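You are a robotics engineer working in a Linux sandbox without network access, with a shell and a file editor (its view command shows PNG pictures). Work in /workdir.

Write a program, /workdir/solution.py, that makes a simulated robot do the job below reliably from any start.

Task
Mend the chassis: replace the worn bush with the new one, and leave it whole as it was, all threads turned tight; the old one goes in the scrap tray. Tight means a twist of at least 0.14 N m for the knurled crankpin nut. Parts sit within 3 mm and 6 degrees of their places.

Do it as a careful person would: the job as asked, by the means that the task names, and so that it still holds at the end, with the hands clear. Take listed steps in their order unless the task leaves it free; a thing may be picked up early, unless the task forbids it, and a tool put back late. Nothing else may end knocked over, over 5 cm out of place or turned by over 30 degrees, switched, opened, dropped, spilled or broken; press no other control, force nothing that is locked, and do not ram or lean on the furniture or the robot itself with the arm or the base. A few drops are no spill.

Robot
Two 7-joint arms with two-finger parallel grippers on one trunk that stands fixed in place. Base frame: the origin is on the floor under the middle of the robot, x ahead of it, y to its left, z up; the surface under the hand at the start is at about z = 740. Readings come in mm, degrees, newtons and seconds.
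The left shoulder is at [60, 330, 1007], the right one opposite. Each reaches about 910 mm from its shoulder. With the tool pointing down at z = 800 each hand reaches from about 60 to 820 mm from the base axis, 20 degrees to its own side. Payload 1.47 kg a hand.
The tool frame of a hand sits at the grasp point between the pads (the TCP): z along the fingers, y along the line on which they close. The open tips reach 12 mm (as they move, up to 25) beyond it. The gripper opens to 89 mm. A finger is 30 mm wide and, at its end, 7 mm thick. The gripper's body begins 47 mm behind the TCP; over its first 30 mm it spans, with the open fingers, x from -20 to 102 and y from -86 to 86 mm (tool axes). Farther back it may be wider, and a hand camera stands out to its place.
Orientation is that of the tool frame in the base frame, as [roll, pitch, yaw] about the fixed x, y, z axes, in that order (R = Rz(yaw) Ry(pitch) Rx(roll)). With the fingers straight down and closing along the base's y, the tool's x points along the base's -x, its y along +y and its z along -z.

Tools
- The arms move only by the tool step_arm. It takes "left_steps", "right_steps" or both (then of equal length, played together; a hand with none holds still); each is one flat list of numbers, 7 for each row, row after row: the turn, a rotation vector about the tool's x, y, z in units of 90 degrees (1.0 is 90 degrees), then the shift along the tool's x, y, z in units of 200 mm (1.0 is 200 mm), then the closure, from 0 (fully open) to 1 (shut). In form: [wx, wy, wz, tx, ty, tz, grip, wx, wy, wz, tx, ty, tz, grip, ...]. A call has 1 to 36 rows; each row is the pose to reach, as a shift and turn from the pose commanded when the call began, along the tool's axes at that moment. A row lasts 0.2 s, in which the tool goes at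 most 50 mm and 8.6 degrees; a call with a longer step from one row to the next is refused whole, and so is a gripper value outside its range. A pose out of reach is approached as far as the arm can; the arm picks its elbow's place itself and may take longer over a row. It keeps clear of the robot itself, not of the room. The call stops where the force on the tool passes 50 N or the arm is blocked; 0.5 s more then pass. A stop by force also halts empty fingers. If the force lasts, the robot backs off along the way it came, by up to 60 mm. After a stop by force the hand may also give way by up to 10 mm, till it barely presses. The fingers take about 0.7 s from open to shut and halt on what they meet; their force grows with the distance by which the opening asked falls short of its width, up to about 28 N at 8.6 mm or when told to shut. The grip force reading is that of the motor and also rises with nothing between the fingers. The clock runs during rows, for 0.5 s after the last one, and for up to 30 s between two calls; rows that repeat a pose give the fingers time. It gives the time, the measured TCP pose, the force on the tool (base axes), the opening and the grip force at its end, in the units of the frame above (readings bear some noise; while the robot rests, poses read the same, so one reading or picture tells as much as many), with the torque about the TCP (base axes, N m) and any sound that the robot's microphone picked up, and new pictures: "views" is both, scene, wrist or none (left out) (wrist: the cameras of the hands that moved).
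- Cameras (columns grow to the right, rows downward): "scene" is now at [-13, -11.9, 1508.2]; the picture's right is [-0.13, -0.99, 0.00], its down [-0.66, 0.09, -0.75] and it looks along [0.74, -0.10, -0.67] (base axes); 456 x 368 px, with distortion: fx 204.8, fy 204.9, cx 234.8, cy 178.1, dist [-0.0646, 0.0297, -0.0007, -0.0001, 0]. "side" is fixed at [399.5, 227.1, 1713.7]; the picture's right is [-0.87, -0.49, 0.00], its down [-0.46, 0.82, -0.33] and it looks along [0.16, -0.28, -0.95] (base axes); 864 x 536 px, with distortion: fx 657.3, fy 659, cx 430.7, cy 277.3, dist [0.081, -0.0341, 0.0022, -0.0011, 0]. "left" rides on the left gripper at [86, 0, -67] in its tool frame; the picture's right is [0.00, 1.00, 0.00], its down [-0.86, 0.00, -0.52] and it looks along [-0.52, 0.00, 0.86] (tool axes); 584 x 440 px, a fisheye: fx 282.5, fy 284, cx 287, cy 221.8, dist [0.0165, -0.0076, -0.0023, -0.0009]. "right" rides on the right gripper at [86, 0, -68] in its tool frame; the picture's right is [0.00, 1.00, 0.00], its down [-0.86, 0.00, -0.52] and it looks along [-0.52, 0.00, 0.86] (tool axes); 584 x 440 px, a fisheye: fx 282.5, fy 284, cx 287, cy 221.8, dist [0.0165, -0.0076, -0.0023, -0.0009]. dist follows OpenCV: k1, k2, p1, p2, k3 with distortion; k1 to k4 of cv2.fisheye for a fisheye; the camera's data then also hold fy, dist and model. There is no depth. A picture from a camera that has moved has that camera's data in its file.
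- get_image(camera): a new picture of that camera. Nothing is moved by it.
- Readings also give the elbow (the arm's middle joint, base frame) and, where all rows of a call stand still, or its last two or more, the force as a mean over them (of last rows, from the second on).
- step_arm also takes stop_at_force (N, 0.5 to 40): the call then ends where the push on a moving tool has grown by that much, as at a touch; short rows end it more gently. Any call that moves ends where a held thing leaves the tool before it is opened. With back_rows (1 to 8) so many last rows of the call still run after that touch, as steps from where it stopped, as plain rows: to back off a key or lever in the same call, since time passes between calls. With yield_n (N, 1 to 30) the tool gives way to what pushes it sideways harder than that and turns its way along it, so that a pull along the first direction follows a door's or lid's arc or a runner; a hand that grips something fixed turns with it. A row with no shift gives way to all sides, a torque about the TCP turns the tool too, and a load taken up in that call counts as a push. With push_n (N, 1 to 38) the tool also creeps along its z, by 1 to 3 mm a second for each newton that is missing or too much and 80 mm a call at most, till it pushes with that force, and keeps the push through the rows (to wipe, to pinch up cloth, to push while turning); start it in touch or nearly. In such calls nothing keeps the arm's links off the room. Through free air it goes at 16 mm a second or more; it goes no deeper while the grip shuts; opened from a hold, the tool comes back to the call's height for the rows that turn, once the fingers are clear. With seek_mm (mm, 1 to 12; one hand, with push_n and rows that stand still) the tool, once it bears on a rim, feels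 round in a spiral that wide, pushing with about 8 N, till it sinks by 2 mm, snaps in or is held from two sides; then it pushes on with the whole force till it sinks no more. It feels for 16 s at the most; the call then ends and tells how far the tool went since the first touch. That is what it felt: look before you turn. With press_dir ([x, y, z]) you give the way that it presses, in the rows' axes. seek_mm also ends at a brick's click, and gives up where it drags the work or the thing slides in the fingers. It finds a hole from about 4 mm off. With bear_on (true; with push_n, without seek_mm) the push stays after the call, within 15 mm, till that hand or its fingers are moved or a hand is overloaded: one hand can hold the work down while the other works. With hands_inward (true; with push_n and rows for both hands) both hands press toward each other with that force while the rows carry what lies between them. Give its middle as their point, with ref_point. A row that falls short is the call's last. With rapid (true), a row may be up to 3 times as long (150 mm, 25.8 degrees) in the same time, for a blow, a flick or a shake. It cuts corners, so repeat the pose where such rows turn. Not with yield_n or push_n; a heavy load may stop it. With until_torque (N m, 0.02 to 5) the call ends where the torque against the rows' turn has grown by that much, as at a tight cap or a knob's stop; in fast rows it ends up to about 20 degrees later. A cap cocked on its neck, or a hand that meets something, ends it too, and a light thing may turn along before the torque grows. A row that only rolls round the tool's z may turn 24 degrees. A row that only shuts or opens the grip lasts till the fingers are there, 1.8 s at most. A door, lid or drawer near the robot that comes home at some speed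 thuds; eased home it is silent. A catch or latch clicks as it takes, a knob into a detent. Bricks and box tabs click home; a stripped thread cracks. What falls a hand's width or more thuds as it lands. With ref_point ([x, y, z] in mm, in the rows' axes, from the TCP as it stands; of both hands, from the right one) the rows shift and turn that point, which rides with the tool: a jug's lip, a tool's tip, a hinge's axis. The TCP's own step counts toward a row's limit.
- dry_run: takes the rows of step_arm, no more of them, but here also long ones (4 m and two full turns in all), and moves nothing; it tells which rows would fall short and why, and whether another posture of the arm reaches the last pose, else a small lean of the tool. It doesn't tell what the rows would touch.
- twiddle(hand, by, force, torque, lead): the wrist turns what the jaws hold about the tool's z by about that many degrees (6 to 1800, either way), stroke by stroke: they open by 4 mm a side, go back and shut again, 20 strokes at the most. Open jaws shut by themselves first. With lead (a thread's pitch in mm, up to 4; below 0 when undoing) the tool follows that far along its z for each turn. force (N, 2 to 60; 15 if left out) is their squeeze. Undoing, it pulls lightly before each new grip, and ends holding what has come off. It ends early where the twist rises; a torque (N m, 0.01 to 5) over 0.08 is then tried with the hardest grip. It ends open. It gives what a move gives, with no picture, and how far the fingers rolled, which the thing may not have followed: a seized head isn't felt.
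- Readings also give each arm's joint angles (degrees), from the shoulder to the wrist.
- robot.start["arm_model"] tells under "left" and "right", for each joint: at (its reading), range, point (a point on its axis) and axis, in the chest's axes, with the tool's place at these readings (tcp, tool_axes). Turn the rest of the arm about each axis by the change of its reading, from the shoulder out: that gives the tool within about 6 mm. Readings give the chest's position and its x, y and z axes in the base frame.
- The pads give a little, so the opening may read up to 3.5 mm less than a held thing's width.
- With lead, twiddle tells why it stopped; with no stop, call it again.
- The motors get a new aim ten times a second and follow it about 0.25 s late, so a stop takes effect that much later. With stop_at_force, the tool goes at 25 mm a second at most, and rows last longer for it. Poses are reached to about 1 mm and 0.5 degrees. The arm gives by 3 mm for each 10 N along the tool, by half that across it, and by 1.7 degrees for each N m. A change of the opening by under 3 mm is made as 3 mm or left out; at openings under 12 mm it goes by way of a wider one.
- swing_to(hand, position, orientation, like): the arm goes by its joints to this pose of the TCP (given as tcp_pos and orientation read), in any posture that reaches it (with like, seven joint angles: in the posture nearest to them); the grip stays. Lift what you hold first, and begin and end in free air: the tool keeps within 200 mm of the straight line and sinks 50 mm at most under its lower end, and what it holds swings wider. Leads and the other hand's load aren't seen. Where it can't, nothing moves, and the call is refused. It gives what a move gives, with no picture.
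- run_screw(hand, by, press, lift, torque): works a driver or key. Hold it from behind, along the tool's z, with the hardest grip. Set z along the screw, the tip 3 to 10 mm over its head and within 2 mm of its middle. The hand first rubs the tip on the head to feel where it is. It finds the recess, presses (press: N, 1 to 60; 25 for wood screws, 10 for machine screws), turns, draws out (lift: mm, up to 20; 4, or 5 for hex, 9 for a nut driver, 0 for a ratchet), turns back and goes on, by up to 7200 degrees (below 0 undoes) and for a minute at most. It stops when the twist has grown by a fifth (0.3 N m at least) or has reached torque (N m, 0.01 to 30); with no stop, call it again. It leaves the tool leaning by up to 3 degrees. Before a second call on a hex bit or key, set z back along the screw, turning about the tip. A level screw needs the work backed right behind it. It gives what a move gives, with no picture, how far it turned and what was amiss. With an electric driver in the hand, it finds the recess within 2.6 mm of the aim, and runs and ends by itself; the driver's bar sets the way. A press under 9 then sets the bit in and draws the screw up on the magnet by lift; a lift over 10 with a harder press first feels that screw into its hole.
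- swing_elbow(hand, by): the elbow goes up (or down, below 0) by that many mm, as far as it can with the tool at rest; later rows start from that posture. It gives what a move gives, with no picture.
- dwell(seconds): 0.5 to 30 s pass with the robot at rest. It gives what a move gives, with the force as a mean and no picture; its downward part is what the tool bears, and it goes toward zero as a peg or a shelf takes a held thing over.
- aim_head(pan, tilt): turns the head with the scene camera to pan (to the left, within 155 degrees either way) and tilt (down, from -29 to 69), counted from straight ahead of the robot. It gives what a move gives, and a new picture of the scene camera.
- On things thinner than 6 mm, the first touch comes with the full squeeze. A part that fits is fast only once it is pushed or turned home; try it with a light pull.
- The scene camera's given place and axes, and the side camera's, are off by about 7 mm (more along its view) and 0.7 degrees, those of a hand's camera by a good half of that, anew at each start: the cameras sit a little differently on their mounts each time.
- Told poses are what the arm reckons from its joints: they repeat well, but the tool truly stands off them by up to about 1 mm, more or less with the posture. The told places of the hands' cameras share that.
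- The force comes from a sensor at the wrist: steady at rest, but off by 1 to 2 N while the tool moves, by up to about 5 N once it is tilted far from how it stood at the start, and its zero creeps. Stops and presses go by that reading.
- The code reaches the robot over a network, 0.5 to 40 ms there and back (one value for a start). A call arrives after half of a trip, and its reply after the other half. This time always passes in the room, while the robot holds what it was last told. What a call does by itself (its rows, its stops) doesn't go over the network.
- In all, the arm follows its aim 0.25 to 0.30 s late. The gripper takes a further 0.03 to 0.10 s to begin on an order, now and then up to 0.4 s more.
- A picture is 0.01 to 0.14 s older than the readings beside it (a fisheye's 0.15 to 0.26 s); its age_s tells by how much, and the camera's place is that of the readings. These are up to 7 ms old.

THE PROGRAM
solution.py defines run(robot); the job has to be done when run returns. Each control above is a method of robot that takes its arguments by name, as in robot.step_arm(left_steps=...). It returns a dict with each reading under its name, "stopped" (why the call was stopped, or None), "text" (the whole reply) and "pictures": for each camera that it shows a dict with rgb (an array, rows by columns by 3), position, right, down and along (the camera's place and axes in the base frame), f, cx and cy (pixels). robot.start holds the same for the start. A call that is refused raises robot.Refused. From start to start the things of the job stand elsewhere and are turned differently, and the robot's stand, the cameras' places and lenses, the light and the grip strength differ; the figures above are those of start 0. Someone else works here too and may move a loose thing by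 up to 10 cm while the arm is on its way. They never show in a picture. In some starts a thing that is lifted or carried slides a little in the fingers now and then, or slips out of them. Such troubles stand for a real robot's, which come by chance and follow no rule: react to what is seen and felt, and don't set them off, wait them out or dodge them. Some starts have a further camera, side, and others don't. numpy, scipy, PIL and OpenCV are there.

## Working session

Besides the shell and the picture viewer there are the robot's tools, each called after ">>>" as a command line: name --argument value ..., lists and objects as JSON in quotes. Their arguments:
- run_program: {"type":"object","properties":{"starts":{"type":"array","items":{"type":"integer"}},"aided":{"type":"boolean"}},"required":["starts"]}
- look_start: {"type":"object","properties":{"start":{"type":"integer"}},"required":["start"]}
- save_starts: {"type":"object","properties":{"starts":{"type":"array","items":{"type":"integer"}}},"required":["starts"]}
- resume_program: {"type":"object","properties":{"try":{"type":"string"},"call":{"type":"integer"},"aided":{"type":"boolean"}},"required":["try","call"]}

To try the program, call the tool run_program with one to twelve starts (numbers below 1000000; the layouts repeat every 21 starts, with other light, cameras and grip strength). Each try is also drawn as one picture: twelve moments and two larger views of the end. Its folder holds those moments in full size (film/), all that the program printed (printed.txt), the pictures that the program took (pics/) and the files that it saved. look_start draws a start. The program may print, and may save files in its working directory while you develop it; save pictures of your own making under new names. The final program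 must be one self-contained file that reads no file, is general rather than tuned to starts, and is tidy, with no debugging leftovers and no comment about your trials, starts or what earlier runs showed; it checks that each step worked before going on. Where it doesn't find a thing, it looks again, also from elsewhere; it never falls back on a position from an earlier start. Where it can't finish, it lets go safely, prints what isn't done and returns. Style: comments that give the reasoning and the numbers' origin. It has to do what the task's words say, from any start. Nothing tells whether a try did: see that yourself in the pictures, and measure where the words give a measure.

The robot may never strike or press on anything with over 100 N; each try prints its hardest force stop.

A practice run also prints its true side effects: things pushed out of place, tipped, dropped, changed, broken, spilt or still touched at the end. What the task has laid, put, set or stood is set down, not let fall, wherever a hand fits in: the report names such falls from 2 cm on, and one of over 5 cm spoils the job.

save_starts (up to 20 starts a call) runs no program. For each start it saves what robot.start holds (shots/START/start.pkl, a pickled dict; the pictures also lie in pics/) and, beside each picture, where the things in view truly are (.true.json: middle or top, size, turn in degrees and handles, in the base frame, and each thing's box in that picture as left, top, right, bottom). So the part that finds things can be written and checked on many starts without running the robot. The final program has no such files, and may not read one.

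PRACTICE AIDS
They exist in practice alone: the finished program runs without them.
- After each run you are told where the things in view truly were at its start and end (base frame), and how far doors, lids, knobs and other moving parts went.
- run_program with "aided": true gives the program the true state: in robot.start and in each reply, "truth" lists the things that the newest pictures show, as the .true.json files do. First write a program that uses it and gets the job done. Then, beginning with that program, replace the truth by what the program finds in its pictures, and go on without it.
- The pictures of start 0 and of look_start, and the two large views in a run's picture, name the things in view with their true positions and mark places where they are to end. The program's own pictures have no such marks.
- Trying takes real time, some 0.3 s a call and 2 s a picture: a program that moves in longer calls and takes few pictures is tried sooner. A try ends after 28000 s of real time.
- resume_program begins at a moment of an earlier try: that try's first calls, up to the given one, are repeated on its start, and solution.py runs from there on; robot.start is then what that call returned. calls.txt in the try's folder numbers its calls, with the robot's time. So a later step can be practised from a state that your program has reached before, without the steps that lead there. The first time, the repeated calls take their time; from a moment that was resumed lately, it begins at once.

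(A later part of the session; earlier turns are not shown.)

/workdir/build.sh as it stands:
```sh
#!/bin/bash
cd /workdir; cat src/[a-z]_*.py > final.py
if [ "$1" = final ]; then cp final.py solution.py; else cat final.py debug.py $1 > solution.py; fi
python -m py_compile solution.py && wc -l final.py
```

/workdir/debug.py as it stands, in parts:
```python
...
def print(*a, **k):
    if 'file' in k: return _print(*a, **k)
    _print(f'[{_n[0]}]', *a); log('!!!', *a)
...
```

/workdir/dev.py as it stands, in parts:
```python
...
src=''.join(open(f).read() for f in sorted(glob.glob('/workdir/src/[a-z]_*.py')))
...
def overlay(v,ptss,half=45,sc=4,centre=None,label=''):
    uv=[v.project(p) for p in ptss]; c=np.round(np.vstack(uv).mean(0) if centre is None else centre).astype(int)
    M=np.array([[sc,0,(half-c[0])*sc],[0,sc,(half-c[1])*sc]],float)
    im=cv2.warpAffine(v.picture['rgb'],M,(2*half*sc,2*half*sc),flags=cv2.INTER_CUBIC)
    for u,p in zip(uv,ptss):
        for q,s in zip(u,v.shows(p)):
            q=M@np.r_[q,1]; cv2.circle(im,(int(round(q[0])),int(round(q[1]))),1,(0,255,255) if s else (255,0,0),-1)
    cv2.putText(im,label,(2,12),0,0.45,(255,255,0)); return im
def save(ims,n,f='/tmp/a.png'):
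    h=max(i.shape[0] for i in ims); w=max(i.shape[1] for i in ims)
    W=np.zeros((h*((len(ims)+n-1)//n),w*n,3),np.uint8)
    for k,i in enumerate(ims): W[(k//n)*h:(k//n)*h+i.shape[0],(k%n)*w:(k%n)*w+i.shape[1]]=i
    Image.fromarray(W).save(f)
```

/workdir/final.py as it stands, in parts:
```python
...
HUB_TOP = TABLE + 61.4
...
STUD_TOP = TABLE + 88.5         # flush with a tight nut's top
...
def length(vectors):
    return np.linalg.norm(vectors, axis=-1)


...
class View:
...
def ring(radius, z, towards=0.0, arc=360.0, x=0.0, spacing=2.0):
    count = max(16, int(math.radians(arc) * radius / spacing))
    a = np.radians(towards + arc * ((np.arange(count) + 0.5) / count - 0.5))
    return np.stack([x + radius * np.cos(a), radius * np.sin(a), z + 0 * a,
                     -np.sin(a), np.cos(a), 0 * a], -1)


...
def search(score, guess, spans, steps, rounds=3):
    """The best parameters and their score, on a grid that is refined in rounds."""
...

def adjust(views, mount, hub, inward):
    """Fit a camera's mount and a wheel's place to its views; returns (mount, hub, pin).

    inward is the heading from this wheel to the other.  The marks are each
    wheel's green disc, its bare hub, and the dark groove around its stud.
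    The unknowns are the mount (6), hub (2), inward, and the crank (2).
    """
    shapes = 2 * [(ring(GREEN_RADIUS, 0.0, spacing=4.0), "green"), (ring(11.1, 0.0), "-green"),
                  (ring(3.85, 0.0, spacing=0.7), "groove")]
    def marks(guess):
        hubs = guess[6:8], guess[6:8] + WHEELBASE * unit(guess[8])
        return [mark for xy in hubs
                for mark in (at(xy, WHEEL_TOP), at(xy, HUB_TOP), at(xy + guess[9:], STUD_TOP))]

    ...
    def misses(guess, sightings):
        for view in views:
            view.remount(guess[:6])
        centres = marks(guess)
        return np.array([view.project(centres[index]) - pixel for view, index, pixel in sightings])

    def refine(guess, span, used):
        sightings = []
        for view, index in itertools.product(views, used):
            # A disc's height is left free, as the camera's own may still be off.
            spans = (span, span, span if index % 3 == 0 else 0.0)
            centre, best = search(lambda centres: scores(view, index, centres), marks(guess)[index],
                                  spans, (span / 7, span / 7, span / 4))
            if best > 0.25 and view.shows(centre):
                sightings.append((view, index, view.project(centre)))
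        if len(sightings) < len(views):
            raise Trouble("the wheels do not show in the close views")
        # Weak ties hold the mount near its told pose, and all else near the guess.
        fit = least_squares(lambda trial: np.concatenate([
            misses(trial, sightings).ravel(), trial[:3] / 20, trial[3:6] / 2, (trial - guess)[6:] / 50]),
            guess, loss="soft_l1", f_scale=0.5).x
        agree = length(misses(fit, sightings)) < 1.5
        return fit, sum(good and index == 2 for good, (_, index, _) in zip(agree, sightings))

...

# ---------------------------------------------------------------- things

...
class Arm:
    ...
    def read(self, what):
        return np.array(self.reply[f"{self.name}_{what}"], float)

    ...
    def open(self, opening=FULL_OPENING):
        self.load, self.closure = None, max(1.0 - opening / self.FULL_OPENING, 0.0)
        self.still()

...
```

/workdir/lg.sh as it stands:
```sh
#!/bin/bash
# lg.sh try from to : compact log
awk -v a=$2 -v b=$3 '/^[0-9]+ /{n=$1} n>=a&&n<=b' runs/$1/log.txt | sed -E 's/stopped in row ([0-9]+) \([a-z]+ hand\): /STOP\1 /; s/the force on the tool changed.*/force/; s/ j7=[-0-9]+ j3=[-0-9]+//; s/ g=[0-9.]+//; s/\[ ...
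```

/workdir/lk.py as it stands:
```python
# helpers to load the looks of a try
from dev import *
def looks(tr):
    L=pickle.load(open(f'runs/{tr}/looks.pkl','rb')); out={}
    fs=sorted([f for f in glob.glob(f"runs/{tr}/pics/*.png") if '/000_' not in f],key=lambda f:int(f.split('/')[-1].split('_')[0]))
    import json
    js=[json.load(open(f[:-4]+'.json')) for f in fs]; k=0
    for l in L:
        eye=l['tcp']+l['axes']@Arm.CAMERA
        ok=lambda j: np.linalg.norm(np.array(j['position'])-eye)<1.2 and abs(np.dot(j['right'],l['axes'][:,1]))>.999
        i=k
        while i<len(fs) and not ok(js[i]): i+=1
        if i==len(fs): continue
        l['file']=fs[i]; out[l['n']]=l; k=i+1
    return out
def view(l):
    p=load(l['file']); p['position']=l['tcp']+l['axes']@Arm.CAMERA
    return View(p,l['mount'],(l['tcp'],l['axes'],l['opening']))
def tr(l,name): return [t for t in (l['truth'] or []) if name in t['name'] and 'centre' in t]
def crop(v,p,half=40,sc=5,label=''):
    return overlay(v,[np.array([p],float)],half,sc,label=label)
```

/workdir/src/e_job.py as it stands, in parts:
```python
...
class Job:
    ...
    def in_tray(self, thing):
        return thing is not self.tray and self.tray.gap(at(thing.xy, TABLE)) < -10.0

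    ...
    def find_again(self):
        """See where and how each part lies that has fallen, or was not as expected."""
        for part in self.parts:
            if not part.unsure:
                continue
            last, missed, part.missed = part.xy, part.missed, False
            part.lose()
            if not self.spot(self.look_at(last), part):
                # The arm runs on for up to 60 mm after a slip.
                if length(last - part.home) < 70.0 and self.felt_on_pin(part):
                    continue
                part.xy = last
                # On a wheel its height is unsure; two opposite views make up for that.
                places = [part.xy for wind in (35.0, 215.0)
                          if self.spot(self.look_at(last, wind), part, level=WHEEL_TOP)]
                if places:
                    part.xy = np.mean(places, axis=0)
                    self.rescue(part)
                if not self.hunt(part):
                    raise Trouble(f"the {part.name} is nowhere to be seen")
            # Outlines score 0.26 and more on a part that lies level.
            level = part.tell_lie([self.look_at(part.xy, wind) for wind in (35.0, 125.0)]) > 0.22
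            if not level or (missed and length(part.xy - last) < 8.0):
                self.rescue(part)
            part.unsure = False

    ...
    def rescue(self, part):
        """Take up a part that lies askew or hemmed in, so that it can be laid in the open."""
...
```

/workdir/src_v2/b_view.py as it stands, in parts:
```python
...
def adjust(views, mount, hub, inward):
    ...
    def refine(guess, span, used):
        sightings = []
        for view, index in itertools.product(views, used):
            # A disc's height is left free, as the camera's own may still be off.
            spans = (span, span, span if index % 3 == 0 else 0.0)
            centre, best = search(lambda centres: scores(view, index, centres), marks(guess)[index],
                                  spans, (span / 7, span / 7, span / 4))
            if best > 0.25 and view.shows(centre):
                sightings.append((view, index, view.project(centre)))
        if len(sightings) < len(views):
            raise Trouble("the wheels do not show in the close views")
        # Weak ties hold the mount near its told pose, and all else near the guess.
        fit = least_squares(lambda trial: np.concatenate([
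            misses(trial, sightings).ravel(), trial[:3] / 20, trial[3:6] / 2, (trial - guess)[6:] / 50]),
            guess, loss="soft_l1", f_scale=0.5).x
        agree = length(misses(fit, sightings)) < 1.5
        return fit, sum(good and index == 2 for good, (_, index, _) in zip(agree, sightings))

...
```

```bash
cd /workdir && python - <<'EOF'
p='src/e_job.py'; s=open(p).read()
def rep(a,b):
    global s
    assert s.count(a)==1,(s.count(a),a)
    s=s.replace(a,b)
rep('''            if not level or (missed and length(part.xy - last) < 8.0):
                self.rescue(part)
''','''            scrapped = part is self.worn and self.in_tray(part)
            if not scrapped and (not level or missed and length(part.xy - last) < 8.0):
                self.rescue(part)
''')
open(p,'w').write(s)
EOF
./build.sh; ./lg.sh 024_start15 1 66 170 | grep -v "^ [|T]" | grep "look<\|circle\|!!!\|chassis"; grep -h "circle " runs/024_*/log.txt runs/023_*/log.txt | cut -c1-150 | head -50; cat t8.py
```

```text
1321 final.py
5 8s l still<look<look p=[559.9 129.6 1020.4] yaw=13 F=[0. -0.2 0.2] Mz=0.00 w=88.8 
 find_chassis True [696.2 81.5] 90.3
6 15s l go<travel<circle p=[660.3 101.8 951.6] yaw=14 F=[-0.2 0.3 0. ] Mz=-0.01 w=88.8 
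7 16s l still<open<circle p=[660.3 101.7 950.7] yaw=14 F=[-0.3 0.4 0. ] Mz=-0.01 w=88.8 
8 17s l still<look<look p=[660.3 101.7 950.7] yaw=14 F=[-0.2 0.5 -0.1] Mz=-0.01 w=88.8 
9 19s l go<travel<circle p=[659.8 180.4 864.6] yaw=21 F=[0. 0. -0.1] Mz=0.00 w=88.8 
10 21s l still<look<look p=[659.9 180.4 864.6] yaw=21 F=[-0.1 0. 0.3] Mz=0.00 w=88.8 
11 22s l roll<circle<new p=[659.1 180.4 864.7] yaw=111 F=[-0.4 0.3 0. ] Mz=0.00 w=88.8 
12 23s l still<look<look p=[659. 180.5 864.8] yaw=111 F=[-0.4 0.4 -0.4] Mz=0.00 w=88.8 
13 24s l roll<circle<new p=[659.1 181. 863.7] yaw=201 F=[-0.4 0.8 -0.4] Mz=-0.01 w=88.8 
14 25s l still<look<look p=[659.5 180.8 865.1] yaw=201 F=[-0.4 0.1 0.1] Mz=-0.01 w=88.8 
15 26s l roll<circle<new p=[658.7 181. 864.5] yaw=291 F=[0. 0.2 0.1] Mz=-0.01 w=88.8 
16 27s l still<look<look p=[658.8 181. 864.7] yaw=291 F=[-0.2 0.5 -0.1] Mz=0.00 w=88.8 
17 28s l go<circle<new p=[609.7 182. 919.8] yaw=291 F=[0.2 0.8 -0.2] Mz=-0.01 w=88.8 
18 29s l still<look<look p=[610.1 181.7 919.9] yaw=291 F=[-0.1 0.3 0. ] Mz=-0.01 w=88.8 
19 32s l roll<circle<new p=[610.6 181.4 919.8] yaw=21 F=[0.1 0.4 -0.1] Mz=-0.01 w=88.8 
 circle left pin=[658.36, 179.23] hub=[694.5 179. ] mount=[-0.81, -0.38, -4.38, 0.36, -0.21, 0.47]
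21 38s l travel<circle<new p=[569.7 361.3 1020.1] yaw=38 F=[0.3 0.7 0. ] Mz=0.00 w=88.8 
22 41s r go<travel<circle p=[624.4 38.5 951.6] yaw=-2 F=[0.5 0.2 -0.3] Mz=0.00 w=88.8 
23 43s r still<open<circle p=[624.4 38.5 951.7] yaw=-2 F=[0.5 0. 0.1] Mz=0.00 w=88.8 
24 44s r still<look<look p=[624.5 38.5 951.7] yaw=-2 F=[0.3 0. -0.4] Mz=0.00 w=88.8 
25 45s r go<travel<circle p=[661. -17.8 864.5] yaw=-8 F=[0.3 0.1 -0.1] Mz=0.00 w=88.8 
26 46s r still<look<look p=[660.9 -18.2 864.5] yaw=-8 F=[0.3 -0.2 -0.5] Mz=0.00 w=88.8 
27 47s r roll<circle<new p=[661.1 -18.2 864. ] yaw=-98 F=[0.2 -0.3 -0.6] Mz=-0.01 w=88.8 
28 48s r still<look<look p=[661.1 -18.1 864.1] yaw=-98 F=[0.6 0. -0.3] Mz=-0.01 w=88.8 
29 49s r roll<circle<new p=[661.4 -17.7 864.4] yaw=-188 F=[0.3 -0.3 -0.3] Mz=0.00 w=88.8 
30 50s r still<look<look p=[661.5 -17.8 864.2] yaw=-187 F=[0.6 -0.4 -0.5] Mz=-0.01 w=88.8 
31 51s r roll<circle<new p=[661.3 -18.3 864.1] yaw=-278 F=[0.5 -0.2 -0.2] Mz=0.01 w=88.8 
32 52s r still<look<look p=[661.1 -17.9 864. ] yaw=-277 F=[0.3 -0.2 -0.1] Mz=0.01 w=88.8 
33 53s r go<circle<new p=[610.3 -18.4 920.9] yaw=-277 F=[0.2 0.1 0. ] Mz=-0.02 w=88.8 
34 54s r still<look<look p=[610.6 -18.7 920.4] yaw=-277 F=[0.4 -0.3 -0.1] Mz=-0.01 w=88.8 
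35 57s r roll<circle<new p=[610.1 -18.4 920.4] yaw=-7 F=[0.4 -0.2 -0.2] Mz=0.00 w=88.8 
!!! Trouble: the views of the crankpin do not agree.
37 64s r travel<circle<new p=[570.7 -359.3 1020.2] yaw=-38 F=[0.6 0. 0. ] Mz=0.01 w=88.8 
38 67s l go<travel<circle p=[659.9 100.2 949.5] yaw=14 F=[0. 0.3 0.3] Mz=-0.01 w=88.8 
39 68s l still<open<circle p=[659.9 100.4 949.5] yaw=14 F=[0.1 0.3 0.3] Mz=0.00 w=88.8 
40 68s l still<look<look p=[659.9 100.4 949.6] yaw=14 F=[-0.1 0.3 0.3] Mz=-0.01 w=88.8 
41 70s l go<travel<circle p=[659.7 181.6 865.1] yaw=21 F=[0. 0.2 -0.5] Mz=0.00 w=88.8 
42 70s l still<look<look p=[660.1 181.5 865.3] yaw=21 F=[-0.3 0.2 0. ] Mz=-0.02 w=88.8 
43 72s l roll<circle<new p=[660.2 181.8 865.5] yaw=111 F=[-0.3 0.7 -0.1] Mz=0.00 w=88.8 
44 72s l still<look<look p=[660. 181.3 865.3] yaw=111 F=[-0.1 0.3 -0.3] Mz=-0.01 w=88.8 
45 74s l roll<circle<new p=[660.1 181.7 865.1] yaw=202 F=[-0.1 0.4 0. ] Mz=-0.02 w=88.8 
46 75s l still<look<look p=[659.8 181.3 864.6] yaw=201 F=[-0.2 -0.1 0.3] Mz=-0.01 w=88.8 
47 76s l roll<circle<new p=[660.1 181.9 864.7] yaw=291 F=[0.6 0.4 0.2] Mz=-0.01 w=88.8 
48 77s l still<look<look p=[659.7 181.8 864.7] yaw=291 F=[0.1 0.1 0.2] Mz=0.00 w=88.8 
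49 78s l go<circle<new p=[610.1 181.3 919.8] yaw=291 F=[-0.1 0.3 0. ] Mz=0.00 w=88.8 
50 78s l still<look<look p=[610.5 181.1 920. ] yaw=291 F=[0.1 0.1 -0.1] Mz=-0.01 w=88.8 
51 82s l roll<circle<new p=[610. 181.6 920.1] yaw=21 F=[-0.2 0.1 0.1] Mz=-0.01 w=88.8 
 circle left pin=[658.33, 179.42] hub=[694.5 179.2] mount=[-0.8, -0.26, -4.2, 0.38, -0.11, 0.47]
53 90s l travel<circle<new p=[569.6 359.6 1019.4] yaw=38 F=[0. 0.3 -0.2] Mz=-0.01 w=88.8 
54 93s r go<travel<circle p=[626.8 39.8 950.2] yaw=-2 F=[0.3 -0.1 -0.2] Mz=0.00 w=88.8 
55 95s r still<open<circle p=[626.3 38.1 951.5] yaw=-2 F=[0.4 -0.3 -0.3] Mz=0.00 w=88.8 
56 95s r still<look<look p=[626.1 38. 950.2] yaw=-2 F=[0.3 -0.1 -0.3] Mz=0.00 w=88.8 
57 97s r go<travel<circle p=[660.7 -18.4 865.2] yaw=-7 F=[0.3 -0.2 -0.3] Mz=0.00 w=88.8 
58 98s r still<look<look p=[660.8 -18.4 865.1] yaw=-8 F=[0.5 -0.1 -0.4] Mz=0.00 w=88.8 
59 99s r roll<circle<new p=[660.8 -18.2 864.9] yaw=-98 F=[0.2 -0.2 -0.7] Mz=0.00 w=88.8 
60 100s r still<look<look p=[660.9 -18.3 865.5] yaw=-98 F=[0.5 0. -0.5] Mz=0.00 w=88.8 
61 101s r roll<circle<new p=[660.9 -18.1 864.9] yaw=-188 F=[0.1 -0.4 -0.3] Mz=0.01 w=88.8 
62 102s r still<look<look p=[660.9 -18.1 865.2] yaw=-188 F=[0.3 -0.3 -0.1] Mz=-0.01 w=88.8 
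63 103s r roll<circle<new p=[660.7 -18.5 864.4] yaw=-278 F=[0.2 -0.2 -0.3] Mz=0.01 w=88.8 
64 104s r still<look<look p=[661. -18.6 865.2] yaw=-278 F=[0.2 -0.1 0. ] Mz=0.00 w=88.8 
65 105s r go<circle<new p=[610.4 -17.4 919.9] yaw=-278 F=[0. 0.4 0.1] Mz=0.01 w=88.8 
66 106s r still<look<look p=[610.5 -17.7 919.8] yaw=-278 F=[0.4 -0.1 -0.2] Mz=0.01 w=88.8 
6 14s l go<travel<circle p=[606.6 146.6 950.8] yaw=16 j7=-143 j3=9 F=[ 0.2 -0.2  0.4] Mz=-0.01 w=88.8 g=0.1 
7 14s l still<open<circle p=[606.3 146.8 949.8] yaw=16 j7=-143 j3=9 F=[ 0.2  0.1 -0.1] Mz=0.00 w=88.8 g=0.1 
9 16s l go<travel<circle p=[605.3 226.  864.7] yaw=24 j7=-143 j3=6 F=[-0.1  0.   0.2] Mz=0.00 w=88.8 g=0.0 
    circle left pin=[608.67, 229.8] hub=[645.  229.6] mount=[1.64, 3.78, 2.63, 0.22, -0.04, 0.33]
20 34s l go<travel<circle p=[606.8 107.6 951. ] yaw=13 j7=-148 j3=-12 F=[ 0.1  0.3 -0.1] Mz=0.01 w=88.8 g=0.1 
21 34s l still<open<circle p=[606.3 107.  950.5] yaw=13 j7=-148 j3=-12 F=[0.2 0.2 0. ] Mz=0.00 w=88.8 g=0.0 
23 36s l go<travel<circle p=[605.9  27.  864.9] yaw=6 j7=-148 j3=-7 F=[0.3 0.3 0.1] Mz=-0.02 w=88.8 g=0.0 
    circle left pin=[608.77, 29.94] hub=[645.1  29.8] mount=[1.59, 3.49, 2.77, 0.09, 0.01, 0.25]
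36 59s r go<travel<circle p=[590.4  90.3 951.4] yaw=3 j7=-140 j3=16 F=[ 0.2  0.3 -0.1] Mz=0.00 w=88.8 g=0.0 
37 60s r still<open<circle p=[589.5  90.4 951.7] yaw=3 j7=-140 j3=16 F=[0.3 0.1 0.1] Mz=0.00 w=88.8 g=0.0 
39 63s r go<travel<circle p=[606.4  26.8 864.5] yaw=-2 j7=-139 j3=15 F=[ 0.4  0.1 -0.4] Mz=0.01 w=88.8 g=0.0 
    circle right pin=[609.2, 29.95] hub=[645.6  30. ] mount=[-1.77, 0.32, 7.54, -0.22, 0.08, -0.15]
6 15s l go<travel<circle p=[661.2  95.1 951.2] yaw=14 j7=-142 j3=10 F=[-0.2 -0.3  0.2] Mz=0.00 w=88.8 g=0.1 
7 16s l still<open<circle p=[660.8  95.  950. ] yaw=13 j7=-142 j3=10 F=[-0.1 -0.3  0.2] Mz=0.00 w=88.8 g=0.1 
9 18s l go<travel<circle p=[659.9 174.  865.9] yaw=20 j7=-142 j3=8 F=[-0.1 -0.3  0.5] Mz=0.00 w=88.8 g=0.0 
    circle left pin=[658.9, 180.18] hub=[695.1 179.9] mount=[4.24, -1.83, 1.7, -0.0, -0.07, 0.97]
22 39s r go<travel<circle p=[629.9  34.5 950.5] yaw=-2 j7=-141 j3=13 F=[0.2 0.3 0.6] Mz=0.00 w=88.8 g=0.2 
23 40s r still<open<circle p=[628.8  34.  949.1] yaw=-3 j7=-141 j3=13 F=[0.  0.1 0.1] Mz=0.00 w=88.8 g=0.0 
25 43s r go<travel<circle p=[663.1 -23.6 866.1] yaw=-8 j7=-141 j3=12 F=[-0.1  0.3  0.1] Mz=0.00 w=88.8 g=0.0 
    circle right pin=[658.46, -19.96] hub=[694.7 -19.8] mount=[0.57, -0.56, -0.96, 0.13, 0.17, -0.03]
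6 15s l go<travel<circle p=[666.2  98.5 951.2] yaw=14 j7=-142 j3=11 F=[ 0.2 -0.3 -0.1] Mz=-0.01 w=88.9 g=0.0 
7 16s l still<open<circle p=[666.3  98.7 950.2] yaw=14 j7=-142 j3=11 F=[ 0.  -0.3 -0.1] Mz=-0.01 w=88.9 g=0.1 
9 18s l go<travel<circle p=[666.6 178.6 865.3] yaw=21 j7=-142 j3=6 F=[ 0.2 -0.2  0. ] Mz=0.00 w=88.9 g=0.0 
    circle left pin=[659.12, 180.26] hub=[695.4 180. ] mount=[1.22, -1.97, 6.04, 0.64, 0.16, 0.37]
22 39s r go<travel<circle p=[629.6  35.2 951.6] yaw=-2 j7=-141 j3=14 F=[ 0.1  0.  -0.1] Mz=0.00 w=88.9 g=0.1 
23 40s r still<open<circle p=[629.4  34.2 951.5] yaw=-2 j7=-141 j3=14 F=[ 0.   0.  -0.1] Mz=0.01 w=88.9 g=0.0 
25 42s r go<travel<circle p=[666.1 -20.8 864.7] yaw=-8 j7=-140 j3=13 F=[0.  0.1 0.1] Mz=0.00 w=88.9 g=0.1 
    circle right pin=[658.73, -18.92] hub=[695.  -18.5] mount=[0.83, 1.83, -0.98, 0.2, 1.04, -0.51]
6 15s l go<travel<circle p=[660.3 101.8 951.6] yaw=14 j7=-142 j3=9 F=[-0.2  0.3  0. ] Mz=-0.01 w=88.8 g=0.1 
7 16s l still<open<circle p=[660.3 101.7 950.7] yaw=14 j7=-142 j3=9 F=[-0.3  0.4  0. ] Mz=-0.01 w=88.8 g=0.0 
9 19s l go<travel<circle p=[659.8 180.4 864.6] yaw=21 j7=-143 j3=7 F=[ 0.   0.  -0.1] Mz=0.00 w=88.8 g=0.1 
    circle left pin=[658.36, 179.23] hub=[694.5 179. ] mount=[-0.81, -0.38, -4.38, 0.36, -0.21, 0.47]
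22 41s r go<travel<circle p=[624.4  38.5 951.6] yaw=-2 j7=-140 j3=15 F=[ 0.5  0.2 -0.3] Mz=0.00 w=88.8 g=0.1 
23 43s r still<open<circle p=[624.4  38.5 951.7] yaw=-2 j7=-140 j3=15 F=[0.5 0.  0.1] Mz=0.00 w=88.8 g=0.0 
25 45s r go<travel<circle p=[661.  -17.8 864.5] yaw=-8 j7=-140 j3=14 F=[ 0.3  0.1 -0.1] Mz=0.00 w=88.8 g=0.1 
38 67s l go<travel<circle p=[659.9 100.2 949.5] yaw=14 j7=-144 j3=3 F=[0.  0.3 0.3] Mz=-0.01 w=88.8 g=0.0 
39 68s l still<open<circle p=[659.9 100.4 949.5] yaw=14 j7=-144 j3=3 F=[0.1 0.3 0.3] Mz=0.00 w=88.8 g=0.1 
41 70s l go<travel<circle p=[659.7 181.6 865.1] yaw=21 j7=-145 j3=-1 F=[ 0.   0.2 -0.5] Mz=0.00 w=88.8 g=0.1 
    circle left pin=[658.33, 179.42] hub=[694.5 179.2] mount=[-0.8, -0.26, -4.2, 0.38, -0.11, 0.47]
54 93s r go<travel<circle p=[626.8  39.8 950.2] yaw=-2 j7=-141 j3=14 F=[ 0.3 -0.1 -0.2] Mz=0.00 w=88.8 g=0.0 
55 95s r still<open<circle p=[626.3  38.1 951.5] yaw=-2 j7=-141 j3=14 F=[ 0.4 -0.3 -0.3] Mz=0.00 w=88.8 g=0.1 
57 97s r go<travel<circle p=[660.7 -18.4 865.2] yaw=-7 j7=-140 j3=13 F=[ 0.3 -0.2 -0.3] Mz=0.00 w=88.8 g=0.0 
    circle right pin=[659.92, -21.51] hub=[696.1 -21.6] mount=[0.51, -5.72, -6.44, 0.14, -0.05, -0.36]
11 24s l go<travel<circle p=[610.9  49.9 949.1] yaw=8 j7=-141 j3=11 F=[ 0.4  0.6 -0.4] Mz=0.01 w=88.7 g=0.1 
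12 25s l still<open<circle p=[610.   49.4 949.3] yaw=8 j7=-141 j3=12 F=[-0.4  0.3 -0.1] Mz=0.01 w=88.7 g=0.1 
14 27s l go<travel<circle p=[609.6 130.6 864.8] yaw=15 j7=-142 j3=9 F=[-0.6 -0.7 -0.3] Mz=0.00 w=88.7 g=0.0 
    circle left pin=[609.09, 130.15] hub=[645.3 130. ] mount=[1.03, 0.41, -1.6, 0.25, -0.21, 0.37]
27 49s r go<travel<circle p=[611.1   7.8 949.3] yaw=-4 j7=-140 j3=14 F=[ 0.  -0.3  0.1] Mz=0.00 w=88.7 g=0.0 
28 50s r still<open<circle p=[611.1   7.9 949.5] yaw=-4 j7=-140 j3=14 F=[-0.1 -0.2  0.2] Mz=0.00 w=88.7 g=0.0 
30 52s r go<travel<circle p=[610.3 -68.4 865.4] yaw=-10 j7=-140 j3=12 F=[-0.8  0.1  0. ] Mz=0.00 w=88.7 g=0.0 
# jumps of things on the table between looks
from lk import *
import os,sys
for t in sorted(glob.glob('runs/'+sys.argv[1]+'_*')):
    t=os.path.basename(t); L=pickle.load(open(f'runs/{t}/looks.pkl','rb')); seen={}; 
    for l in L:
        for k in l['truth'] or []:
            if 'centre' in k and k['centre'][2]<765 and not any(w in k['name'] for w in('fire','ash')):
                s=seen.setdefault(k['name'][:7],[])
                if all(np.linalg.norm(np.subtract(k['centre'][:2],p[1]))>4 for p in s): s.append((l['n'],[int(x) for x in k['centre'][:2]],k['tilt']))
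    print(t[4:], *[k+':'+' '.join(f"{n}@{p[0]},{p[1]}"+(f't{tl}' if tl else '') for n,p,tl in v) for k,v in seen.items()], sep=' | ')
```

```bash
cd /workdir && cat dev.py | head -30 && grep -h "   circle " runs/019_*/log.txt runs/02[2-4]_*/log.txt | python -c "
import sys,re,numpy as np
E=[]
for l in sys.stdin:
    x,y=map(float,re.search(r'pin=\[(.*?)\]',l).group(1).split(','))
    E.append(((x-609+25)%50-25,(y-30+25)%50-25))
E=np.array(E);print(len(E),E.mean(0),E.std(0),np.sort(np.hypot(*E.T))[-12:].round(2))"; grep -c "do not agree" runs/*/log.txt | grep -v ":0"
```

```text
import glob, json, pickle, sys
src=''.join(open(f).read() for f in sorted(glob.glob('/workdir/src/[a-z]_*.py')))
exec(compile(src,'solution','exec'))
from PIL import Image
def load(f):
    d=json.load(open(f.replace('.png','.json')))
    d={k:(np.array(v) if isinstance(v,list) else v) for k,v in d.items()}
    d['rgb']=np.array(Image.open(f).convert('RGB')); return d
def hand_of(p,w,off=(86,0,-67.5)):
    A=np.array([p['right'],p['down'],p['along']]); T=np.array([[0,1,0],[-.857,0,-.516],[-.516,0,.857]])
    R=A.T@T; return (p['position']-R@np.array(off),R,w)
def hv(f,w=60,mount=np.zeros(6)):
    p=load(f); return View(p,mount,hand_of(p,w))
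def overlay(v,ptss,half=45,sc=4,centre=None,label=''):
    uv=[v.project(p) for p in ptss]; c=np.round(np.vstack(uv).mean(0) if centre is None else centre).astype(int)
    M=np.array([[sc,0,(half-c[0])*sc],[0,sc,(half-c[1])*sc]],float)
    im=cv2.warpAffine(v.picture['rgb'],M,(2*half*sc,2*half*sc),flags=cv2.INTER_CUBIC)
    for u,p in zip(uv,ptss):
        for q,s in zip(u,v.shows(p)):
            q=M@np.r_[q,1]; cv2.circle(im,(int(round(q[0])),int(round(q[1]))),1,(0,255,255) if s else (255,0,0),-1)
    cv2.putText(im,label,(2,12),0,0.45,(255,255,0)); return im
def save(ims,n,f='/tmp/a.png'):
    h=max(i.shape[0] for i in ims); w=max(i.shape[1] for i in ims)
    W=np.zeros((h*((len(ims)+n-1)//n),w*n,3),np.uint8)
    for k,i in enumerate(ims): W[(k//n)*h:(k//n)*h+i.shape[0],(k%n)*w:(k%n)*w+i.shape[1]]=i
    Image.fromarray(W).save(f)
95 [-0.06736842  0.05084211] [0.32107127 0.47302089] [0.88 0.89 0.9  0.91 0.93 1.   1.03 1.08 1.11 1.15 1.2  1.77]
runs/024_start15/log.txt:1
```

```bash
cd /workdir && cat > t14.py <<'EOF'
from lk import *
import inspect,sys
s=src[src.index('def adjust('):src.index('# ---------------------------------------------------------------- things')]
s=s.replace("        agree = length(","        if DBG: print(span,[(views.index(v),i,np.round(m,1).tolist()) for (v,i,_),m in zip(sightings,misses(fit,sightings))],np.round(fit,2).tolist())\n        agree = length(")
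s=s.replace("            if best > 0.25","            if DBG>1: print('   ',views.index(view),index,round(best,2),np.round(centre-marks(guess)[index],1))\n            if best > 0.25")
exec(s); DBG=1
L=looks('024_start15')
for ns in ((24,26,28,30,32,34),(56,58,60,62,64,66)):
    vs=[view(L[n]) for n in ns]
    try: print(adjust(vs,np.zeros(6),np.array([696.7,-18.5]),90.3))
    except Trouble as e: print(e)
    ims=[overlay(v,[ring(3.85,0,spacing=1.5)[:,:3]+[659.9,-21.5,STUD_TOP],ring(11.1,0)[:,:3]+[696,-21.5,HUB_TOP]],60,3) for v in vs]
    if ns[0]==24: I=ims
save(I+ims,4)
EOF
python t14.py
```

```text
Traceback (most recent call last):
  File "/workdir/t14.py", line 9, in <module>
    vs=[view(L[n]) for n in ns]
             ~^^^
KeyError: 24
```

View /tmp/a.png

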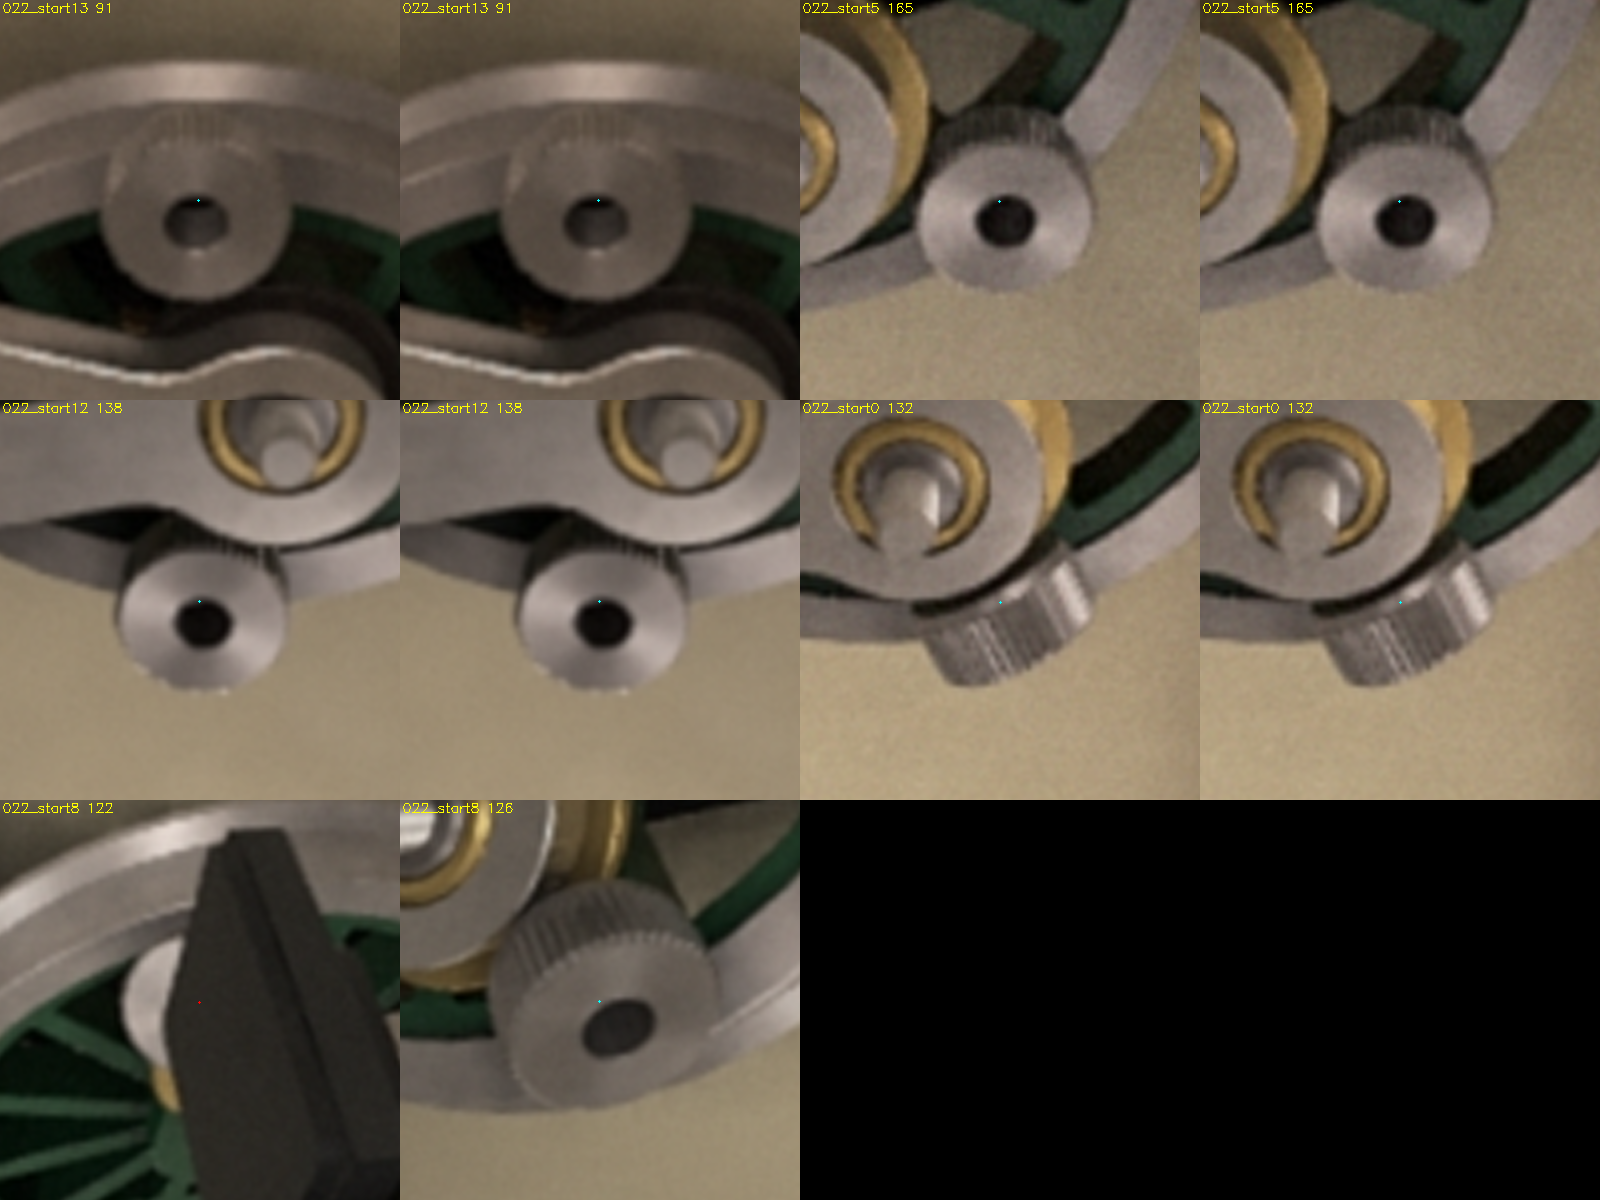

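```bash
cd /workdir && sed -i 's/<1.2 and/<4 and/' lk.py && python t14.py
```

```text
18.0 [(0, 0, [-0.1, -0.2]), (0, 3, [0.3, -0.2]), (1, 0, [-1.2, -0.4]), (1, 3, [-0.2, 0.0]), (2, 0, [0.2, 0.1]), (3, 0, [0.1, -0.1]), (3, 3, [0.1, -0.9]), (4, 0, [0.2, 0.7]), (4, 3, [0.8, 0.1]), (5, 0, [-0.4, 0.7]), (5, 3, [-0.1, 0.1])] [0.92, -6.52, -5.51, -0.01, -0.2, -0.18, 696.09, -21.74, 89.67, 0.0, 0.0]
5.0 [(0, 0, [0.0, -0.4]), (0, 1, [-0.4, -0.5]), (0, 3, [-0.1, 0.0]), (0, 4, [0.5, -0.5]), (1, 0, [-1.2, -0.9]), (1, 1, [-1.4, -0.6]), (1, 3, [-1.1, 0.2]), (1, 4, [-0.0, -0.1]), (2, 0, [0.3, -0.1]), (2, 1, [0.6, 0.8]), (3, 0, [0.1, -0.4]), (3, 1, [-0.1, 0.2]), (3, 3, [0.5, -1.5]), (3, 4, [-0.3, -0.6]), (4, 0, [0.2, 0.5]), (4, 1, [-0.0, 1.5]), (4, 3, [0.2, -0.2]), (4, 4, [0.6, 0.5]), (5, 0, [-0.2, 0.5]), (5, 1, [-0.1, 1.0]), (5, 3, [-0.0, 0.0]), (5, 4, [0.6, 0.7])] [0.96, -6.17, -6.3, 0.05, -0.18, -0.18, 696.13, -21.8, 89.57, 0.0, 0.0]
3.0 [(0, 0, [-0.0, -0.5]), (0, 1, [-0.5, -0.7]), (0, 3, [-0.1, -0.1]), (0, 4, [0.4, -0.5]), (0, 5, [-0.2, 0.4]), (1, 0, [-0.9, -1.0]), (1, 1, [-1.1, -0.7]), (1, 2, [-1.6, -0.2]), (1, 3, [-1.1, 0.1]), (1, 4, [-0.1, -0.2]), (2, 0, [0.5, -0.5]), (2, 1, [0.9, 0.3]), (2, 2, [0.2, 0.4]), (3, 0, [0.1, -0.7]), (3, 1, [-0.1, -0.3]), (3, 2, [-0.2, 0.3]), (3, 3, [0.8, -1.7]), (3, 4, [-0.0, -1.0]), (4, 0, [0.2, 0.3]), (4, 1, [0.2, 1.3]), (4, 2, [0.3, 1.7]), (4, 3, [0.2, -0.0]), (4, 4, [0.7, 0.6]), (5, 0, [-0.2, 0.2]), (5, 1, [0.1, 0.6]), (5, 2, [-0.3, 0.7]), (5, 3, [-0.0, 0.0]), (5, 4, [0.6, 0.7])] [0.17, -5.64, -6.61, 0.18, 0.03, -0.57, 696.28, -21.46, 90.02, -36.23, -0.14]
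1.5 [(0, 0, [-0.0, -0.6]), (0, 1, [-0.5, -0.7]), (0, 3, [-0.2, -0.2]), (0, 4, [0.4, -0.7]), (0, 5, [-0.2, 0.4]), (1, 0, [-0.9, -1.0]), (1, 1, [-1.2, -0.7]), (1, 2, [-1.8, -0.2]), (1, 3, [-1.0, 0.1]), (1, 4, [-0.0, -0.2]), (2, 0, [0.6, -0.3]), (2, 1, [0.7, 0.3]), (2, 2, [0.2, 0.4]), (3, 0, [0.1, -0.8]), (3, 1, [-0.1, -0.3]), (3, 2, [-0.2, 0.3]), (3, 3, [0.8, -1.7]), (3, 4, [-0.1, -1.0]), (4, 0, [0.2, 0.4]), (4, 1, [0.2, 1.2]), (4, 2, [0.3, 1.5]), (4, 3, [0.2, -0.2]), (4, 4, [0.6, 0.7]), (5, 0, [-0.1, 0.2]), (5, 1, [0.1, 0.6]), (5, 2, [-0.4, 0.6]), (5, 3, [-0.0, 0.2]), (5, 4, [0.5, 0.7])] [0.26, -5.56, -6.57, 0.2, 0.01, -0.55, 696.26, -21.49, 89.99, -36.22, -0.16]
the views of the crankpin do not agree
18.0 [(0, 0, [-0.1, -0.3]), (0, 3, [0.2, -0.4]), (1, 0, [-1.2, -0.6]), (1, 3, [-0.3, -0.0]), (2, 0, [0.4, 0.6]), (3, 0, [-0.1, -0.2]), (3, 3, [0.0, -0.9]), (4, 0, [0.1, 1.0]), (4, 3, [0.5, 0.3]), (5, 0, [-0.0, 0.5]), (5, 3, [-0.1, 0.1])] [1.49, -6.57, -5.55, -0.04, -0.33, 0.09, 695.81, -22.01, 89.37, 0.0, 0.0]
5.0 [(0, 0, [0.1, -0.5]), (0, 1, [-0.4, -0.4]), (0, 3, [-0.2, -0.1]), (0, 4, [0.5, -0.3]), (1, 0, [-1.1, -0.7]), (1, 1, [-1.6, -0.3]), (1, 3, [-0.9, 0.1]), (1, 4, [-0.1, -0.0]), (2, 0, [0.3, 0.1]), (2, 1, [0.3, 1.1]), (3, 0, [-0.0, -0.8]), (3, 1, [-0.1, -0.1]), (3, 3, [0.3, -1.6]), (3, 4, [-0.6, -0.4]), (4, 0, [0.1, 0.9]), (4, 1, [0.1, 1.7]), (4, 3, [0.2, -0.0]), (4, 4, [0.7, 0.7]), (5, 0, [-0.1, 0.3]), (5, 1, [0.1, 0.7]), (5, 3, [0.1, -0.1]), (5, 4, [0.7, 0.6])] [1.06, -6.39, -6.11, -0.01, -0.19, -0.09, 695.96, -21.83, 89.5, 0.0, 0.0]
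3.0 [(0, 0, [0.1, -0.6]), (0, 1, [-0.3, -0.6]), (0, 2, [-0.3, -0.0]), (0, 3, [-0.3, -0.2]), (0, 4, [0.4, -0.3]), (0, 5, [-0.1, 0.3]), (1, 0, [-1.0, -0.9]), (1, 1, [-1.4, -0.6]), (1, 2, [-1.7, -0.1]), (1, 3, [-1.1, -0.1]), (1, 4, [-0.3, -0.1]), (2, 0, [0.5, -0.3]), (2, 1, [0.5, 0.7]), (2, 2, [0.3, 0.5]), (3, 0, [0.0, -1.2]), (3, 1, [-0.1, -0.7]), (3, 2, [-0.3, 0.1]), (3, 3, [0.6, -2.0]), (3, 4, [-0.3, -0.8]), (4, 0, [0.3, 0.6]), (4, 1, [0.2, 1.5]), (4, 2, [0.2, 2.1]), (4, 3, [0.2, 0.1]), (4, 4, [0.8, 0.7]), (5, 0, [0.0, 0.1]), (5, 1, [0.2, 0.4]), (5, 2, [-0.0, 0.8]), (5, 3, [0.1, -0.1]), (5, 4, [0.7, 0.7])] [0.57, -5.75, -6.45, 0.13, -0.07, -0.35, 696.09, -21.59, 89.79, -36.14, 0.06]
1.5 [(0, 0, [0.1, -0.6]), (0, 1, [-0.4, -0.5]), (0, 2, [-0.3, -0.0]), (0, 3, [-0.2, -0.1]), (0, 4, [0.6, -0.4]), (0, 5, [-0.1, 0.3]), (1, 0, [-1.0, -0.8]), (1, 1, [-1.4, -0.7]), (1, 2, [-1.6, -0.1]), (1, 3, [-1.0, -0.0]), (1, 4, [-0.3, -0.1]), (2, 0, [0.4, -0.2]), (2, 1, [0.4, 0.7]), (2, 2, [0.4, 0.4]), (3, 0, [0.0, -1.1]), (3, 1, [-0.1, -0.7]), (3, 2, [-0.3, 0.1]), (3, 3, [0.5, -2.0]), (3, 4, [-0.3, -0.8]), (4, 0, [0.1, 0.7]), (4, 1, [0.2, 1.5]), (4, 2, [0.3, 2.1]), (4, 3, [0.2, 0.1]), (4, 4, [0.8, 0.7]), (5, 0, [-0.0, 0.1]), (5, 1, [0.2, 0.4]), (5, 2, [-0.0, 0.8]), (5, 3, [0.1, -0.1]), (5, 4, [0.7, 0.7])] [0.51, -5.72, -6.47, 0.14, -0.05, -0.37, 696.08, -21.56, 89.8, -36.14, 0.05]
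(array([ 0.50684685, -5.72473592, -6.46733922,  0.13883306, -0.04635534,
       -0.36825021]), array([696.07620547, -21.56452863]), array([659.93399139, -21.51055986]))
```

View /tmp/a.png

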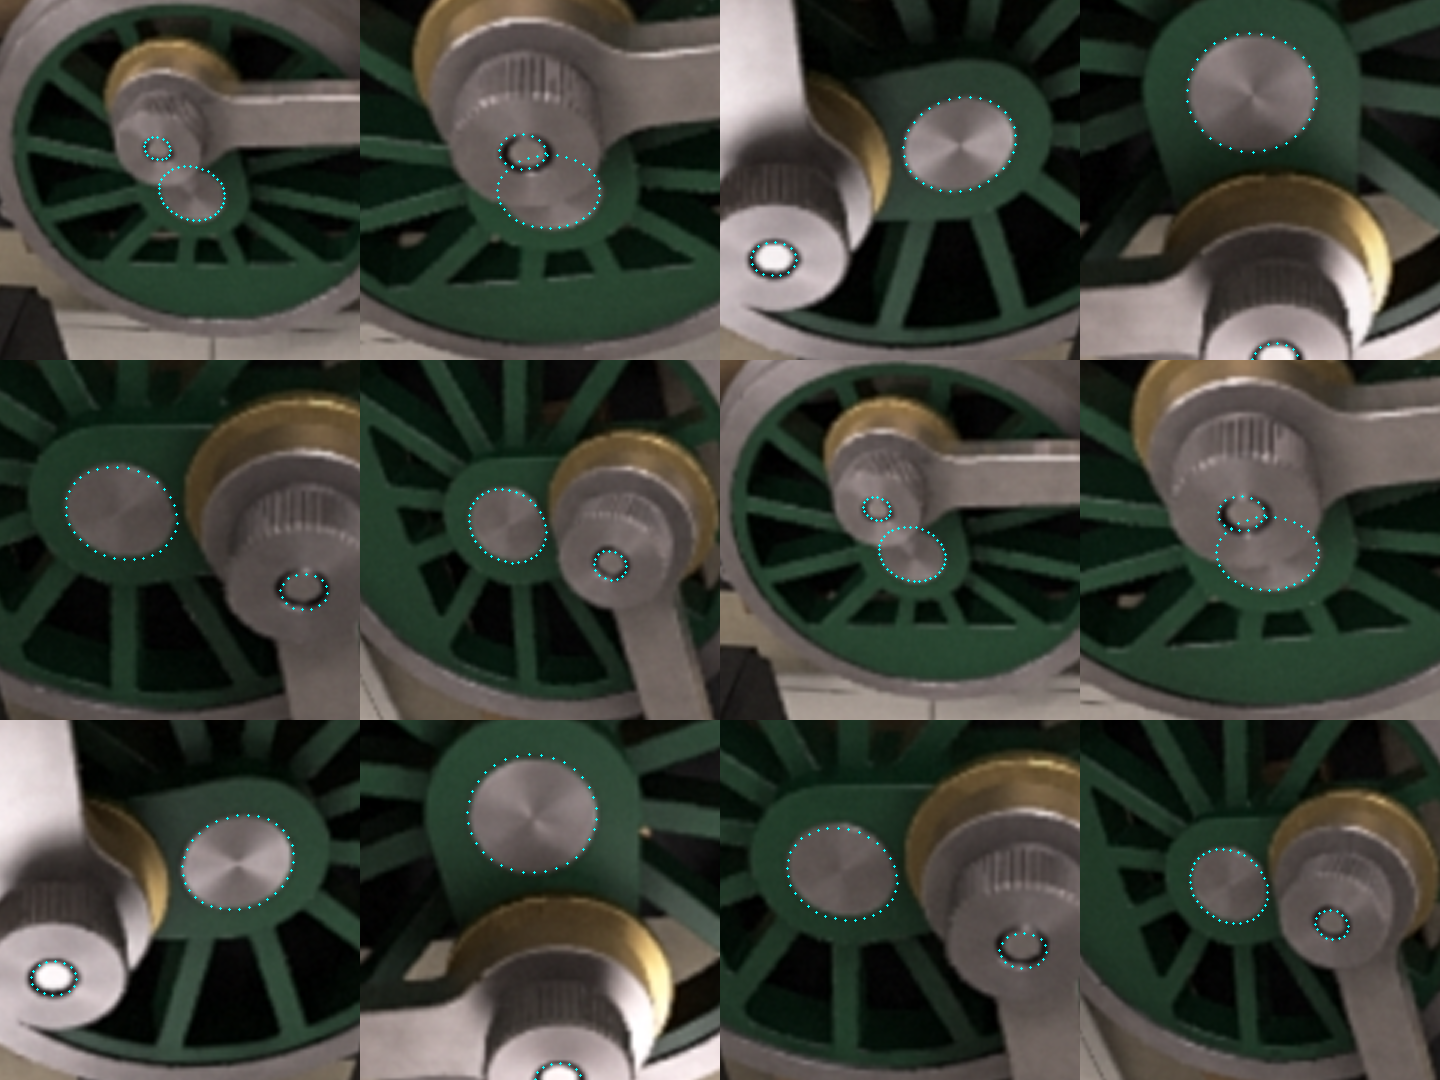

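```bash
cd /workdir && python - <<'EOF'
p='src/b_view.py'; s=open(p).read()
a='''        agree = length(misses(fit, sightings)) < 1.5
'''
assert a in s
s=s.replace(a,'''        # The told poses' error of up to 1 mm alone makes 2.5 pixels in a close view.
        agree = length(misses(fit, sightings)) < 2.5
''')
open(p,'w').write(s)
EOF
for r in 015 019 023; do echo $r seeks: $(cat runs/${r}_*/log.txt | grep -c "still<put_on_pin") of $(cat runs/${r}_*/log.txt | grep -c " go<put_on_pin"); done; grep -l "still<put_on_pin" runs/019_*/log.txt runs/023_*/log.txt; ./build.sh
```

```text
015 seeks: 16 of 53
019 seeks: 2 of 46
023 seeks: 0 of 32
runs/019_start26/log.txt
runs/019_start39/log.txt
1322 final.py
```

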